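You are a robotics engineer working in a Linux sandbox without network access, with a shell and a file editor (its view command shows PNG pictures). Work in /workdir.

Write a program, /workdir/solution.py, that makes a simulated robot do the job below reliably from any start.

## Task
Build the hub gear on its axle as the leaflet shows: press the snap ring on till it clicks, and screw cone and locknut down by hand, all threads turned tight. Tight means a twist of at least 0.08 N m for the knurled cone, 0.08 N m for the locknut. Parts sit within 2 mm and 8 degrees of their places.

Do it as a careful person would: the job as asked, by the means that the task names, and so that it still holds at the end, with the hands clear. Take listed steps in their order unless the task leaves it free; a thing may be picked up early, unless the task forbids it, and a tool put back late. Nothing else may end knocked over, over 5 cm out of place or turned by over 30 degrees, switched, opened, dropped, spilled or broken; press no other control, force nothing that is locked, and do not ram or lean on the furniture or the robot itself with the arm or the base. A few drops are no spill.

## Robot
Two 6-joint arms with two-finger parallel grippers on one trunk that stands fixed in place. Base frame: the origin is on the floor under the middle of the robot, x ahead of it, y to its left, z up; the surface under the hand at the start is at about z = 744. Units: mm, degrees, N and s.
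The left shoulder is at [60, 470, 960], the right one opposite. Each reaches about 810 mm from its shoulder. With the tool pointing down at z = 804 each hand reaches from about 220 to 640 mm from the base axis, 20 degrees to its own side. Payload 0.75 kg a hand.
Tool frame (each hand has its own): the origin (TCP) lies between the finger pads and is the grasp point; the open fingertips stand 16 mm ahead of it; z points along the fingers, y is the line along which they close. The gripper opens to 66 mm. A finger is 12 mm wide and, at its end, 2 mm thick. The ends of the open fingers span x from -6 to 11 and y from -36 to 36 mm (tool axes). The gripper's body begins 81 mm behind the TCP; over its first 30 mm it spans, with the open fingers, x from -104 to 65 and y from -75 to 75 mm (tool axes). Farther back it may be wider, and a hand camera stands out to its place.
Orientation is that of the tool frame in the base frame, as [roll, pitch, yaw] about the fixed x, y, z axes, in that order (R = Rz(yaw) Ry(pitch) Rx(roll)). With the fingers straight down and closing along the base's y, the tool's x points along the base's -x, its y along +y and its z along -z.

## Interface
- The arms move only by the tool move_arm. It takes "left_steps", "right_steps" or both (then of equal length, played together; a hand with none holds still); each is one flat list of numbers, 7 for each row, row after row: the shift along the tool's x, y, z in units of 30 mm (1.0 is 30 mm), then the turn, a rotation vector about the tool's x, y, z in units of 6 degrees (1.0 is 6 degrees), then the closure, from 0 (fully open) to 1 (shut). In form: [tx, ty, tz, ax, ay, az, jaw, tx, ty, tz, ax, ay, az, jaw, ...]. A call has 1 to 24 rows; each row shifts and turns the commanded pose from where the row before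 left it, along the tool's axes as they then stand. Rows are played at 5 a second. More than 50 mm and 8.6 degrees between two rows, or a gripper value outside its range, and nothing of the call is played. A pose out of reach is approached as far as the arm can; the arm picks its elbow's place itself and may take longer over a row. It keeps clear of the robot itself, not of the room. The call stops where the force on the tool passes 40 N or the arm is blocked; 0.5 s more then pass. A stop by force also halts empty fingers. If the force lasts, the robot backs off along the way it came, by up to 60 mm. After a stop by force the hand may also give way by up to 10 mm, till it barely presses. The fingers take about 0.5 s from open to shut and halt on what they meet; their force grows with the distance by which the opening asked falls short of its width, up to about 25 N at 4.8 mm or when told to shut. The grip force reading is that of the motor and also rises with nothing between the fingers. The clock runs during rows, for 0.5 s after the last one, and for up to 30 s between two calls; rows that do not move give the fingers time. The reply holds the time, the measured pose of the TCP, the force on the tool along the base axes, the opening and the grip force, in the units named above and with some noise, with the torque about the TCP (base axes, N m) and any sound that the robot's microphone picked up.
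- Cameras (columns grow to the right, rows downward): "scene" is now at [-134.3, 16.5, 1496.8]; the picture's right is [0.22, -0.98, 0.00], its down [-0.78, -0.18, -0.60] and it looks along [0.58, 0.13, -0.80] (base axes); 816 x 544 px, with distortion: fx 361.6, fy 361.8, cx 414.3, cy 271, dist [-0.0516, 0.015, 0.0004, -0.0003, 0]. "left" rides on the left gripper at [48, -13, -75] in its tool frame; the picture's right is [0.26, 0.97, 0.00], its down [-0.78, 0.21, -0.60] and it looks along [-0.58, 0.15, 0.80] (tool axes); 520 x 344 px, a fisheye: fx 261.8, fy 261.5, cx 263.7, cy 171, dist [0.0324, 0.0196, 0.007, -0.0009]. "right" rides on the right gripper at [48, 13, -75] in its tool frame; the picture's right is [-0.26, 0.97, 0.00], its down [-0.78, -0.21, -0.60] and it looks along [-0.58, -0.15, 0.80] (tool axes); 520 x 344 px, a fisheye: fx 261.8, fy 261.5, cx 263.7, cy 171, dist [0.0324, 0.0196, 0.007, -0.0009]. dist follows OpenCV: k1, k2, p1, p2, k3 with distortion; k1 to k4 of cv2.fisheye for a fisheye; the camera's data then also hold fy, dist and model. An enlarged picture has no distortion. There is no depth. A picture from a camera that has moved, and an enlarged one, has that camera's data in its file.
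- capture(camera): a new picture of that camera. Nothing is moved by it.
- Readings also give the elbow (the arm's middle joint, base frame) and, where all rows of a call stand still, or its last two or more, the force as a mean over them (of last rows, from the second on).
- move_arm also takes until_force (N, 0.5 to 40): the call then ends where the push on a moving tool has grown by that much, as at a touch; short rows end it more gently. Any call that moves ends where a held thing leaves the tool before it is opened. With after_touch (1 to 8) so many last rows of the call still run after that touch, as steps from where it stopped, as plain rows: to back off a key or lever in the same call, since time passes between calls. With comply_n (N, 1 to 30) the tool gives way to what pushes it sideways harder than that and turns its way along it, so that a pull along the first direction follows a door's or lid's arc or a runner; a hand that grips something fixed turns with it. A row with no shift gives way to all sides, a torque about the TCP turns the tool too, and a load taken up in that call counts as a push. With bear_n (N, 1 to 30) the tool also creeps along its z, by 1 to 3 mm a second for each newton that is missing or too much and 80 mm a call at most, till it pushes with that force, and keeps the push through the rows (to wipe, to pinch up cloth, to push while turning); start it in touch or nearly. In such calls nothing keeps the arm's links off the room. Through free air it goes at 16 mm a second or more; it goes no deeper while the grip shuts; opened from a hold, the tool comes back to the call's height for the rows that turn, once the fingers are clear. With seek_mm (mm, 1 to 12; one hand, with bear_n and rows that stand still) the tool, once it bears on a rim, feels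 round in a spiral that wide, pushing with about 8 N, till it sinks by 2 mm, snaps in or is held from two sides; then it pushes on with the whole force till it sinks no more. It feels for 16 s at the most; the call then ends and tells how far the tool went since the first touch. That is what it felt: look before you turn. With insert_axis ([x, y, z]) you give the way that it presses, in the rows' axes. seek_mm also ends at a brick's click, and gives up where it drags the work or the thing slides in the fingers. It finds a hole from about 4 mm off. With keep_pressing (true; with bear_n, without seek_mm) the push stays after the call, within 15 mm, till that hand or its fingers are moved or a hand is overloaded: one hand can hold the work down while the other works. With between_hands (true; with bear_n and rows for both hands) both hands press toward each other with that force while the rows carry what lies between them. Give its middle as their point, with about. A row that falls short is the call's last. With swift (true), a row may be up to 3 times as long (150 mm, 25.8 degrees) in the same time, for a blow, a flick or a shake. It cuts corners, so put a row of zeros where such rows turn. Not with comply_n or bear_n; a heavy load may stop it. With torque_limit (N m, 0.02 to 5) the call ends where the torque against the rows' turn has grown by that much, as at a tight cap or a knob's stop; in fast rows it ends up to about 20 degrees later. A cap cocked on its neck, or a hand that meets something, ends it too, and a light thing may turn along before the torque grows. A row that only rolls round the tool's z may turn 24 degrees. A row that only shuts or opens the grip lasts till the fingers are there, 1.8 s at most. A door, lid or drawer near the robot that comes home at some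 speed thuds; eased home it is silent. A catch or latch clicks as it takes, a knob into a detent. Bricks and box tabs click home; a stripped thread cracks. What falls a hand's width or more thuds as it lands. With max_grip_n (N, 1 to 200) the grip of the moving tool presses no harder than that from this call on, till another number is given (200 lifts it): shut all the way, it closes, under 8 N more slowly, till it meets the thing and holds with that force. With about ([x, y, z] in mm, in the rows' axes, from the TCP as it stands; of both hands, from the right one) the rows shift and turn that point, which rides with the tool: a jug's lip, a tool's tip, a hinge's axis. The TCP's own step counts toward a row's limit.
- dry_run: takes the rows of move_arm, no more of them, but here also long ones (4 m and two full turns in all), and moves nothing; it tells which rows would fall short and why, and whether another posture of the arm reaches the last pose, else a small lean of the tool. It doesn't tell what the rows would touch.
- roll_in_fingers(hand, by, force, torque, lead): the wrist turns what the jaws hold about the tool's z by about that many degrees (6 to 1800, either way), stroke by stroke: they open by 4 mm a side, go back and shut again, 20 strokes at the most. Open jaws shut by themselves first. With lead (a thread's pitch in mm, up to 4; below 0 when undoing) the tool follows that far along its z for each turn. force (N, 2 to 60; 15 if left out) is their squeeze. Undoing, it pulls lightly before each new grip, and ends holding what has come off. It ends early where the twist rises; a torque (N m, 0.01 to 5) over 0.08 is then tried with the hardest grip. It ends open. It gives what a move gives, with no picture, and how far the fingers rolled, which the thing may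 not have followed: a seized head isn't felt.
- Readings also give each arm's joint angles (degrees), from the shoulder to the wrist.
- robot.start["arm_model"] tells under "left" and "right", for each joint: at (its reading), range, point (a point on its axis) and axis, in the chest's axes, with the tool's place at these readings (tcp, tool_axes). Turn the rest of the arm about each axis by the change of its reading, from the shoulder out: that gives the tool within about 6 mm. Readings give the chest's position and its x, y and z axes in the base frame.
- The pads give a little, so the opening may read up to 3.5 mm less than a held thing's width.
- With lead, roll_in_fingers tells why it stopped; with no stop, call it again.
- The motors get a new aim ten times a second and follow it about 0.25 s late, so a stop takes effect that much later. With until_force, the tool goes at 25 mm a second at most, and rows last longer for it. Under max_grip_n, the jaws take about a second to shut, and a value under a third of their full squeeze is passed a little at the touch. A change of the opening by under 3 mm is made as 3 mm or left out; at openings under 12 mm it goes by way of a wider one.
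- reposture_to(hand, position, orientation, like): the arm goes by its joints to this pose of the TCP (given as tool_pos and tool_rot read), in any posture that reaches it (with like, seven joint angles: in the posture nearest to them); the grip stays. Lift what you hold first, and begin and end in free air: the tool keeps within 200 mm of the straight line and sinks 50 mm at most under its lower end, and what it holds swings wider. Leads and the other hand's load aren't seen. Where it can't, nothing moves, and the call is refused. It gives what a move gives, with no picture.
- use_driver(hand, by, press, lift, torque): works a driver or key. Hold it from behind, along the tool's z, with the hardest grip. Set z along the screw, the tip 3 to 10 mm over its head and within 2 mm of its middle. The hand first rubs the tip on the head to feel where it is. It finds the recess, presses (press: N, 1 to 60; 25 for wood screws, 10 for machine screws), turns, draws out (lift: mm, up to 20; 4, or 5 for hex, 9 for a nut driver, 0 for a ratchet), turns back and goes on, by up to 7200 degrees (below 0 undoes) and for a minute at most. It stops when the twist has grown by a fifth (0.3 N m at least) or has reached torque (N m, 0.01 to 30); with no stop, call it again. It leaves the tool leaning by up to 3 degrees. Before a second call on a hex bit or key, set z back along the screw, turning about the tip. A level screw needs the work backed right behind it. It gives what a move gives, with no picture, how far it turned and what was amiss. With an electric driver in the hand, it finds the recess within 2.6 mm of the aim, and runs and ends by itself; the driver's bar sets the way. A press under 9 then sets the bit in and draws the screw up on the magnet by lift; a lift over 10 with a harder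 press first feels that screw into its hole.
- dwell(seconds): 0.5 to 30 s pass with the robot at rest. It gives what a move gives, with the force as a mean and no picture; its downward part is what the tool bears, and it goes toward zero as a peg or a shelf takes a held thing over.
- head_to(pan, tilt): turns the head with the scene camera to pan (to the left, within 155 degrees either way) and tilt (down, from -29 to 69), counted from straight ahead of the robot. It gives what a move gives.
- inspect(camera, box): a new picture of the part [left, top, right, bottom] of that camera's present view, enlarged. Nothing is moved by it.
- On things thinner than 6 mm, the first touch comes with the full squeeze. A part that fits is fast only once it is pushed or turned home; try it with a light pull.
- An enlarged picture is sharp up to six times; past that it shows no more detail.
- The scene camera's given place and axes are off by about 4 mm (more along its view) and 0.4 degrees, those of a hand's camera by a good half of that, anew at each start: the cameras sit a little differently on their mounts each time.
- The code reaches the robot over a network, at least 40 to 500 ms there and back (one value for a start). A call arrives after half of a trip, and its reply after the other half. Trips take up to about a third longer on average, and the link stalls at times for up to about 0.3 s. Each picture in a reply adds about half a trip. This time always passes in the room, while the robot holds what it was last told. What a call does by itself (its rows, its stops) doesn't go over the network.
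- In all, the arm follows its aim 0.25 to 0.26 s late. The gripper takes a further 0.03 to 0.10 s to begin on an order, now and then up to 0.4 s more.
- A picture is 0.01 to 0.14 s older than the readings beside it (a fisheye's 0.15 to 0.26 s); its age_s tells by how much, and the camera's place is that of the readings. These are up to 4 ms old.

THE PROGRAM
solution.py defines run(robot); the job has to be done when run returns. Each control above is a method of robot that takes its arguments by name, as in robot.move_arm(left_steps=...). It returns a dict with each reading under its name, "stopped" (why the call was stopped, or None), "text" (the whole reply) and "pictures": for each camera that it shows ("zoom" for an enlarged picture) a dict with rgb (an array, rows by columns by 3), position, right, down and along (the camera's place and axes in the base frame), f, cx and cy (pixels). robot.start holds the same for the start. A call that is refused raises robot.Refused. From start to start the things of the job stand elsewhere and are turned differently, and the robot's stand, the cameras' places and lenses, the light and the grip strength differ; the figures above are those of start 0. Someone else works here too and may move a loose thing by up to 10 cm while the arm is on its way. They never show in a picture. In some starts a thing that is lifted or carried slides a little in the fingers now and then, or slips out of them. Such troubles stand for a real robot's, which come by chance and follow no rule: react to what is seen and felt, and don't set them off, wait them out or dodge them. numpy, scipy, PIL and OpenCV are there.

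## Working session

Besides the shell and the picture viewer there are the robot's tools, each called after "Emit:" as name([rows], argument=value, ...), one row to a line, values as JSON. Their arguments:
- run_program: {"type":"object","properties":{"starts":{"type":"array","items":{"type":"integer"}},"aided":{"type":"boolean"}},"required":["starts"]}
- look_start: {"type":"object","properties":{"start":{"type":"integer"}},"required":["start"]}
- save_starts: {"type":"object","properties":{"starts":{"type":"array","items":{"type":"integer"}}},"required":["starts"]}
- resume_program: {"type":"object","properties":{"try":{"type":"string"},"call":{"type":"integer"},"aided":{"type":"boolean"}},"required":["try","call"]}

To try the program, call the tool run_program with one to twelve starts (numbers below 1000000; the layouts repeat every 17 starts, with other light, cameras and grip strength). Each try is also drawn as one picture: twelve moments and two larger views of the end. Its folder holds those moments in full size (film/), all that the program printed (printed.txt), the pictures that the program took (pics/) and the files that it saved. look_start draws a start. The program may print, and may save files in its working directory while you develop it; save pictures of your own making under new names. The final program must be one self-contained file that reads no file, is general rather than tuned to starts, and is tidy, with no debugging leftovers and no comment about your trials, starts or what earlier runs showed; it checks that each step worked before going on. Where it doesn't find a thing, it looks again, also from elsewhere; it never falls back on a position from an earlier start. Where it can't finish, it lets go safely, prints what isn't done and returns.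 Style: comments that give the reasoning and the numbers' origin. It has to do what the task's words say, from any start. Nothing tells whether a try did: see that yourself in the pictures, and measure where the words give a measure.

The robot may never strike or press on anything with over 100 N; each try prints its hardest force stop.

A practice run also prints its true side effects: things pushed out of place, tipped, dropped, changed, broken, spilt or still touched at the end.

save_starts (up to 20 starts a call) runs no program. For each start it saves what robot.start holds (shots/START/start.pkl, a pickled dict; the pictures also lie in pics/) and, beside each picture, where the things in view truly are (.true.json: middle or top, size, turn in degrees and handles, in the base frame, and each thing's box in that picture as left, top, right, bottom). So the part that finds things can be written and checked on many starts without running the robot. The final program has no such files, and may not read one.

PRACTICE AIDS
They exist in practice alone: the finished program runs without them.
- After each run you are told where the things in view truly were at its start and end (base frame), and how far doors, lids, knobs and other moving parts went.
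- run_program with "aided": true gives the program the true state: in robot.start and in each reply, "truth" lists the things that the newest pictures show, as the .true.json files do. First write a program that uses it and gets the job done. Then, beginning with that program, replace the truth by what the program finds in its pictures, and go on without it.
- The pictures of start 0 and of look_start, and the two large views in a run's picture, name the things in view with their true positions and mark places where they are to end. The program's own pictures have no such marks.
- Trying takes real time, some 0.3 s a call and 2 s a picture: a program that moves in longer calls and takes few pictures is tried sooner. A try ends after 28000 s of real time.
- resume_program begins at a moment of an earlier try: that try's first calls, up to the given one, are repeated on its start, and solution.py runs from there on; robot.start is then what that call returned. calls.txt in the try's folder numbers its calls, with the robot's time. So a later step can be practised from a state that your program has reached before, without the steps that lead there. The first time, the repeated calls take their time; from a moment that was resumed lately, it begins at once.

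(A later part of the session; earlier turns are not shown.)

```bash
cd /workdir && grep -n -B14 -A8 "SVD" runs/064_start7/log.txt | cut -c1-200; cat src/40_arm.py
```

```text
570-    approach [-0.7 -1.9  1.1] [-0.2 -0.8  1. ] [-0.1  0.5  0.8] [1.2 0.1 1.8] elbow 33 [-0.08 -0.14  1.  ] 0.7
571-    shut: miss [0.92 0.81 1.81] 
572-    approach [-0.3 -2.4  1.3] [0.4 0.4 1.5] [ 0.3 -0.5  2.2] [ 0.2 -0.3 -0.6] elbow 34 [-0.08 -0.14  1.  ] 0.6
573-    shut: miss [ 0.36 -0.11 -0.61] 
574-    shut: width 22.3 of 24.3
575-    twists -0.06 -0.07 0.02 -0.01 -0.06 0.04 -0.0 0.06 0.05 0.02 w 22.4  [ 2.9  -2.89 -0.04]
576-    left -0.3 turns 4.7 tight False
577-  stroke knurled cone right by -138 tilt 26 cost 3.1
578-    check knurled cone score 0.76 [ 0.09 -0.05  0.47  0.   -0.    0.  ]
579-    approach [-0.7 -0.8  0.2] [ 0.1 -0.1  2.6] [-0.1 -0.2  1. ] [ 0.5 -0.2  1.9] elbow 33 [-0.08 -0.14  1.  ] 0.7
580-    shut: miss [0.46 0.14 1.85] 
581-    approach [-0.  -1.7  3.6] [-0.3 -2.2  0.9] [-0.   0.5  0.5] [ 0.5 -0.2  1.7] elbow 34 [-0.08 -0.14  1.  ] 0.7
582-    shut: miss [0.51 0.16 1.66] 
583-    shut: width 22.4 of 24.3
584:Trouble: SVD did not converge.
585-== checkpoint t_1527 call 1527
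586-   lost []
587-   missing []
588-  stroke knurled cone right by -138 tilt 26 cost 3.2
589-    check knurled cone score 0.73 [-0.32 -0.4   0.21  0.07  0.04 -0.  ]
590-    approach [ 0.9 -1.4  1.8] [ 0.3  0.3 -0.7] [-0.4  0.9 -0.6] [0.4 0.5 0.7] elbow 33 [-0.08 -0.14  1.  ] 0.8
591-    shut: miss [0.01 0.67 0.7 ] 
592-    shut: width 22.5 of 24.3
# ---------------------------------------------------------------------------------------------
# The arms. Link lengths and joint ranges are those of robot.start["arm_model"]. Joints are
# counted waist, shoulder, elbow, forearm roll, wrist pitch, wrist roll, as for the right arm.
# ---------------------------------------------------------------------------------------------

UPPER_ARM, FOREARM, HAND, CRANK = 305.85, 300.0, 199.8, 11.228
SHOULDERS = {"left": np.array([60.0, 470.0, 960.0]), "right": np.array([60.0, -470.0, 960.0])}
OPENING = 66.0
RUN_UP = 27.0  # a fine approach begins so far over its goal
# By how much each joint trails its aim, whichever way it moves; refined while the arm works.
FRICTION = np.array([0.2, 0.75, 0.4, 0.06, 0.06, 0.2])
STIFFNESS = np.array([50, 290, 250, 11, 42, 11])  # N m/rad, from how far the joints give under a push


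def forward(side, q):
    fore = rot_z(q[0]) @ rot_y(q[1] + q[2])
    wrist = SHOULDERS[side] + rot_z(q[0]) @ rot_y(q[1] + CRANK)[:, 2] * UPPER_ARM + fore[:, 2] * FOREARM
    R = fore @ rot_z(q[3]) @ rot_y(q[4]) @ rot_z(q[5])
    return pose(wrist + HAND * R[:, 2], R)


def joints(side, T):
    """The elbow-up joint angles for one tool pose or many; NaN where it is out of reach."""
    x, y, z = np.moveaxis(T[..., :3, 3] - HAND * T[..., :3, 2] - SHOULDERS[side], -1, 0)
    cosine = (x * x + y * y + z * z - UPPER_ARM ** 2 - FOREARM ** 2) / (2 * UPPER_ARM * FOREARM)
    bend, waist = np.arccos(np.where(np.abs(cosine) > 1, np.nan, cosine)), np.arctan2(y, x)
    upper = np.arctan2(np.hypot(x, y), z) - np.arctan2(FOREARM * np.sin(bend), UPPER_ARM + FOREARM * cosine)
    cw, sw, cp, sp = (f(a)[..., None] for a in (waist, upper + bend) for f in (np.cos, np.sin))
    out, across, up = cw * T[..., 0, :3] + sw * T[..., 1, :3], cw * T[..., 1, :3] - sw * T[..., 0, :3], T[..., 2, :3]
    down, along = cp * out - sp * up, sp * out + cp * up  # the tool's axes as the forearm sees them
    return np.stack([waist, upper - CRANK * DEG, bend + CRANK * DEG, np.arctan2(across[..., 2], down[..., 2]),
                     np.arccos(np.clip(along[..., 2], -1, 1)), np.arctan2(along[..., 1], -along[..., 0])], -1) / DEG


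def room(q):
    """Degrees left to the nearest joint limit. The elbow stays bent, so that it can still correct,
    and the wrist stays off its singular straight pose."""
    low, high = np.array([-170, -100, 22, -165, 15, -168]), np.array([170, 67, 170, 165, 120, 168])
    return np.nan_to_num(np.minimum(q - low, high - q).min(-1), nan=-1.0)


def loads(q):
    """The levers that gravity has on the shoulder, elbow and wrist pitch, each about 1 at most."""
    fore = rot_y(q[1] + q[2])
    hand = (fore @ rot_z(q[3]) @ rot_y(q[4]))
    wrist = hand[1, 1] * hand[0, 2] - hand[0, 1] * hand[1, 2]
    elbow = fore[0, 2] + 0.25 * hand[0, 2]
    return np.array([0, 0.6 * math.sin((q[1] + CRANK) * DEG) + 0.4 * elbow, elbow,
                     fore[1, 2] * hand[0, 2] - fore[0, 2] * hand[1, 2], wrist, 0])


def to_pixels(picture, points):
    """Where points, given in the camera's own axes, fall in its plain picture."""
    x, y, z = np.asarray(points, float).T
    k = picture["dist"]
    if picture.get("model") == "fisheye":
        t = np.arctan2(np.hypot(x, y), z)
        stretch = t * (1 + k[0] * t ** 2 + k[1] * t ** 4 + k[2] * t ** 6 + k[3] * t ** 8) / (np.hypot(x, y) + 1e-9)
    else:
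        r2 = (x * x + y * y) / z ** 2
        stretch = (1 + k[0] * r2 + k[1] * r2 ** 2) / z
    return np.stack([picture["f"] * x * stretch + picture["cx"], picture["f"] * y * stretch + picture["cy"]], 1)


def box_around(picture, camera, points, margin):
    """The box of the plain picture that holds these points with a margin (mm), or None."""
    local = apply(inverse(camera), np.atleast_2d(points))
    if local[:, 2].min() < 15:
        return None
    pixels = to_pixels(picture, np.vstack([local + margin * np.array(d) for d in
                                           ((1, 0, 0), (-1, 0, 0), (0, 1, 0), (0, -1, 0))]))
    size = np.array(picture["rgb"].shape[1::-1])
    low, high = np.clip(pixels.min(0), 0, size), np.clip(pixels.max(0), 0, size)
    return [int(round(v)) for v in (*low, *high)] if (high - low).min() > 10 else None


class Trouble(Exception):
    """A step did not work out."""


class Arm:
    """One arm. Its poses are true ones: the readings, corrected by the calibration. The joints are
    soft, so each aim is set ahead by the sag and the friction that the joint will trail by."""

    def __init__(self, robot, side):
        self.robot, self.side = robot, side
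        self.lens = robot.start["pictures"][side]
        model = robot.start["arm_model"][side]
        start = pose(robot.start[side + "_tool_pos"], np.array(model["tool_axes"]).T)
        self.given_mount = inverse(start) @ camera_pose(self.lens)
        self.errors = np.zeros(15)  # joint offsets (6), flex under gravity (3), camera mount (6)
        self.trail = np.stack([np.zeros(6), FRICTION], 1)
        self.doubt = np.tile(np.diag([0.2, 0.1]) ** 2, (6, 1, 1))
        self.sticking = 0.5  # by how many mm more the waist trails in the small steps of a fine approach
        self.opening, self.heard, self.stop = OPENING, "", ""  # stop: why its last move was cut short
        self.part = self.held = None  # what it holds, and that thing's pose in the tool frame
        self.rest_pose = pose([300, 0.92 * SHOULDERS[side][1], 1010], rot_y(180))
        self.read(robot.start)
        self.restart()

    def read(self, reply):
        self.reply = reply
        R = Rotation.from_euler("xyz", reply[self.side + "_tool_rot"], degrees=True).as_matrix()
        q = joints(self.side, pose(reply[self.side + "_tool_pos"], R))
        self.q = self.q if np.isnan(q).any() else q
        self.width = reply[self.side + "_gripper_width"]
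        self.twist = -float(R[:, 2] @ reply[self.side + "_torque"])  # against rolling clockwise
        self.heard += str(reply.get("heard") or "")
        if reply.get("heard"): print('    heard', reply["heard"])  #dbg

    def bend(self, q, errors=None):
        errors = self.errors if errors is None else errors
        return errors[:6] + loads(q) * [0, errors[6], errors[7], errors[8], errors[8], 0]

    def mount(self, errors=None):
        errors = self.errors if errors is None else errors
        return self.given_mount @ pose(errors[9:12], rot(errors[12:15]))

    def true_pose(self, q, errors=None):
        return forward(self.side, q + self.bend(q, errors))

    @property
    def tool(self):
        return self.true_pose(self.q)

    @property
    def camera(self):
        return self.tool @ self.mount()

    def fingers(self, grow):
        """The fingers as a hider. Their pads give, so on a part they stand wider than they read."""
        return fingers_shape(self.width + 1.3 * (self.part is not None)), self.tool, grow

    def hiders(self, grow):
        load = [] if self.part is None else [(self.part.kind.shape, self.tool @ self.held, 0.7)]
        return [self.fingers(grow)] + load

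    def outline(self, width):
        """Points on the hand and on what it holds (tool frame)."""
        points = hand_points(width)
        return points if self.part is None else np.vstack([points, apply(self.held, self.part.kind.rims)])

    def readings_for(self, T):
        q = joints(self.side, T)
        return q - self.bend(q - self.bend(q))

    def sag(self, q):
        return loads(q) * [0, 1.5, 0.5, 0.0, 0.0, 0] + self.trail[:, 0]

    def learn(self, before):
        """A Kalman step on the sag and the friction of each joint that has just moved freely. The
        robot's own inverse kinematics scatters the joints by 0.05 to 0.2 degrees."""
        miss = self.q - self.want
        for j, scatter in enumerate((0.05, 0.12, 0.2, 0.12, 0.2, 0.15)):
            moved = (self.q[j] - before[j]) * self.way[j]
            if moved > 0.4:
                h = np.array([1.0, -self.way[j]])
                P = self.doubt[j] + np.diag([0.01 + 0.002 * min(moved, 20), 0.003]) ** 2
                gain = P @ h / (h @ P @ h + scatter ** 2)
                self.trail[j] += gain * np.clip(miss[j], -0.6, 0.6)
                self.doubt[j] = P - np.outer(gain, h @ P)

    def rates(self, q, point):
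        """By how many mm a point of the tool moves for a degree of each joint."""
        here = apply(self.true_pose(q), point)
        return np.stack([apply(self.true_pose(q + 0.1 * e), point) - here for e in np.eye(6)], 1) / 0.1

    def bearing_down(self, q, point, force):
        """Where to aim the joints so that, held up at q, a point of the tool pushes straight down.
        Merely aiming lower would also push outward, with more than half of that force."""
        return q - force * self.rates(q, point)[2] / 1000 / DEG ** 2 / STIFFNESS

    def send(self, aims, opening=None, rest=0, **options):
        """Run the motors' aim through these poses, then rest for so many rows."""
        self.opening = self.opening if opening is None else opening
        rows = []
        for aim in aims:
            whole = pose_step(aim, self.aim)
            for left in range(int(max(norm(whole[:3]) / 49, norm(whole[3:]) / 8.4)) + 1, 0, -1):
                # The robot rounds each row to 0.1 mm and 0.01 degrees; so is it here, to keep count.
                step = pose_step(inverse(self.aim) @ aim, np.eye(4)) / left
                shift, turn = step[:3].round(1), step[3:].round(2)
                rows.append([*(shift / 30), *(turn / 6)])
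                self.aim = self.aim @ pose(shift, rot(turn))
        rows += [[0.0] * 6] * rest
        closure = float(np.clip(1 - self.opening / OPENING, 0, 1))
        for k in range(0, len(rows), 24):
            steps = [float(v) for row in rows[k:k + 24] for v in (*row, closure)]
            self.read(self.robot.move_arm(**{self.side + "_steps": steps}, **options))
            self.stop = str(self.reply["stopped"]) if aims else self.stop
            if self.reply["stopped"]:
                print('STOPPED', self.reply["stopped"], self.reply["text"][:300])  #dbg
                self.restart()
                raise Trouble(f"the {self.side} arm was stopped: {self.reply['stopped']}")

    def lead(self, q):
        """The aim that brings the joints from where they were last wanted to these readings."""
        # A waist that is to stay gets no lead, or it would creep on.
        moving = np.abs(q - self.want) > [0.06, 0.01, 0.01, 0.01, 0.01, 0.01]
        self.way, self.want = np.where(moving, np.sign(q - self.want), self.way * [0, 1, 1, 1, 1, 1]), q
        return forward(self.side, q - self.sag(q) + self.trail[:, 1] * self.way)

    def restart(self):
        """At the start and after a stop, the robot's aim is the pose that it measures."""
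        self.want, self.way, self.aim = self.q, np.zeros(6), forward(self.side, self.q)

    def room(self, T):
        return room(joints(self.side, T) - self.errors[:6])

    def astray(self):
        """A pose beyond a joint's range changes the robot's aim without a word; it shows as a miss."""
        miss = pose_step(self.tool, self.wanted)
        if norm(miss[:3]) > 12 or norm(miss[3:]) > 3: print('    miss', miss)  #dbg
        return norm(miss[:3]) > 14 or norm(miss[3:]) > 4

    @property
    def wanted(self):
        return self.true_pose(self.want)

    def line(self, goal, start=None, step=30.0):
        """Joint readings along a straight line."""
        start = self.wanted if start is None else start
        way = pose_step(goal, start)
        count = int(max(norm(way[:3]) / step, norm(way[3:]) / 6)) + 1
        return [self.readings_for(stepped(start, way * (k + 1) / count)) for k in range(count)]

    def go(self, path, opening=None, rest=1):
        """Move through a list of joint readings, one a row."""
        if np.isnan(path).any():
            raise Trouble("a pose is out of reach")
        before = self.q
        self.send([self.lead(q) for q in path], opening, rest)
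        self.learn(before)

    def jump(self, T):
        """Go by the joints to a pose in free air. This also makes the aim exactly known again."""
        self.aim = self.lead(self.readings_for(T))
        rpy = Rotation.from_matrix(self.aim[:3, :3]).as_euler("xyz", degrees=True)
        self.read(self.robot.reposture_to(hand=self.side, position=self.aim[:3, 3].tolist(), orientation=rpy.tolist(),
                                          like=list(self.reply[self.side + "_joint angles"])))

    def rise(self, height, rest=1):
        """Go straight up, as far as the arm reaches."""
        self.go([q for q in self.line(shifted(self.wanted, height * UP), step=8) if q[2] > 15], rest=rest)

    def shift(self, way):
        self.send([shifted(self.aim, way)])
        self.want = self.q

    def slants(self, goal):
        """Lines over a goal, nearly upright, each with how poorly the arm follows it. A joint that
        stops sticks in its friction and no longer answers to corrections, so the waist has to keep
        turning, and the elbow about as fast as the shoulder."""
        q = self.readings_for(goal)
        out, across = polar(1, q[0]), polar(1, q[0] + 90)
        per_out, per_up = (q - self.readings_for(shifted(goal, -e)) for e in (out, UP))
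        best = np.clip(-(per_up[2] - 0.9 * per_up[1]) / (per_out[2] - 0.9 * per_out[1]), -0.22, 0.22)
        lines = [(UP + share * best * out + side * across, 8 * (1 - share) * abs(best) + 8 * (0.14 - abs(side)))
                 for share in (1, 0.5, 0) for side in (0.14, -0.14, 0.07, -0.07)]
        return [(line, cost + 100 * (self.room(shifted(goal, RUN_UP * line)) < -0.9)) for line, cost in lines]

    def approach(self, goal, point, line, beyond=0.0):
        """Bring a point of the tool down a line to where it is in the goal pose, to about 0.3 mm.
        Each new orientation lands the hand up to a mm off, so the last steps are plain shifts, long
        enough to keep the joints sliding. About 0.7 of a miss carries over to the next step. Returns
        how far to the side the point ends."""
        target, across = apply(goal, point), polar(1, self.readings_for(goal)[0] + 90)
        ahead = -np.sign(line @ across) * across
        for redo in range(3):
            top = shifted(goal, RUN_UP * line)
            if norm(apply(self.wanted, point) - apply(top, point)) > 1:
                self.go(self.line(top, step=10.0), rest=0)
            self.go([self.readings_for(shifted(goal, 18 * line))])
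            mended = np.zeros(3)
            trace = []  #dbg
            axes = np.array([polar(1, self.q[0]), polar(1, self.q[0] + 90), UP])  #dbg
            for height, lower in ((18, 12), (12, 6), (6, -beyond)):
                miss = apply(self.tool, point) - target - height * line
                trace.append((axes @ miss).round(1))  #dbg
                if height == 6 and norm(miss[:2]) > 1.2 and redo < 2:
                    break
                step = np.clip(0.75 * miss - 0.1 * mended * [1, 1, 0], -4, 4)
                mended += step
                self.shift((max(lower, 0) - height) * line + min(lower, 0) * UP - step + self.sticking / 3 * ahead)
            else:
                print('    approach', *trace, (axes @ (apply(self.tool, point) - target + beyond * UP)).round(1), 'elbow', round(self.q[2]), axes @ line, round(self.sticking, 1))  #dbg
                miss = apply(self.tool, point) - target
                self.sticking = np.clip(self.sticking - 0.2 * np.clip(miss @ ahead, -1, 1), 0, 2.5)
                return norm(miss[:2])
            print('    redo', *trace)  #dbg

    def look(self, points, margin):
        """An enlarged picture of what lies around these points, or None if they are out of view. The
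        place that comes with a picture differs from the arm's readings by up to a mm. The moves go by
        the readings, so the picture must too, and by fresh ones, since the joints creep."""
        self.send([], rest=1)
        box = box_around(self.lens, self.camera, points, margin)
        if box is None:
            return None
        picture = self.robot.inspect(camera=self.side, box=box)["pictures"]["zoom"]
        return View(picture, self.camera)
```

```bash
cd /workdir; ls; wc -l src/*; cat dev/build.py; cat dev/ed.py
```

```text
dev
final_058.py
final_062.py
m0.jpg
m0.png
m1.png
pics
runs
shots
solution.py
src
src_bak_044
src_bak_049
src_bak_050
src_bak_053
src_bak_057
src_bak_058
src_bak_060
src_bak_062
src_bak_064
start0
   102 src/10_math.py
   317 src/20_vision.py
   264 src/30_shapes.py
   303 src/40_arm.py
   102 src/50_calibration.py
   296 src/55_finding.py
   170 src/60_bench.py
   249 src/70_survey.py
   130 src/75_planning.py
   295 src/80_handling.py
   151 src/85_fastening.py
   152 src/90_job.py
  2531 total
import glob,sys
final='final' in sys.argv
out=''
for f in sorted(glob.glob('/workdir/src/[0-9]*.py')):
    for l in open(f):
        if final and l.rstrip().endswith('#dbg'): continue
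        out+=l
extra=[a for a in sys.argv[1:] if a.endswith('.py')]
if not final: out+='\n\n'+open('/workdir/dev/dbg.py').read()
for e in extra: out+='\n\n'+open(e).read()
open('/workdir/solution.py','w').write(out.rstrip()+'\n')
compile(out,'solution.py','exec'); print(len(out.splitlines()),'lines')
def sub(p,*pairs):
    p='/workdir/src/'+p; s=open(p).read()
    for a,b in pairs:
        assert s.count(a)==1,(p,a,s.count(a))
        s=s.replace(a,b)
    open(p,'w').write(s)
def swap(p,a,b,new):
    """replace from a up to (not including) b"""
    p='/workdir/src/'+p; s=open(p).read(); i=s.index(a); j=s.index(b,i+1) if b else len(s)
    open(p,'w').write(s[:i]+new+s[j:])
```

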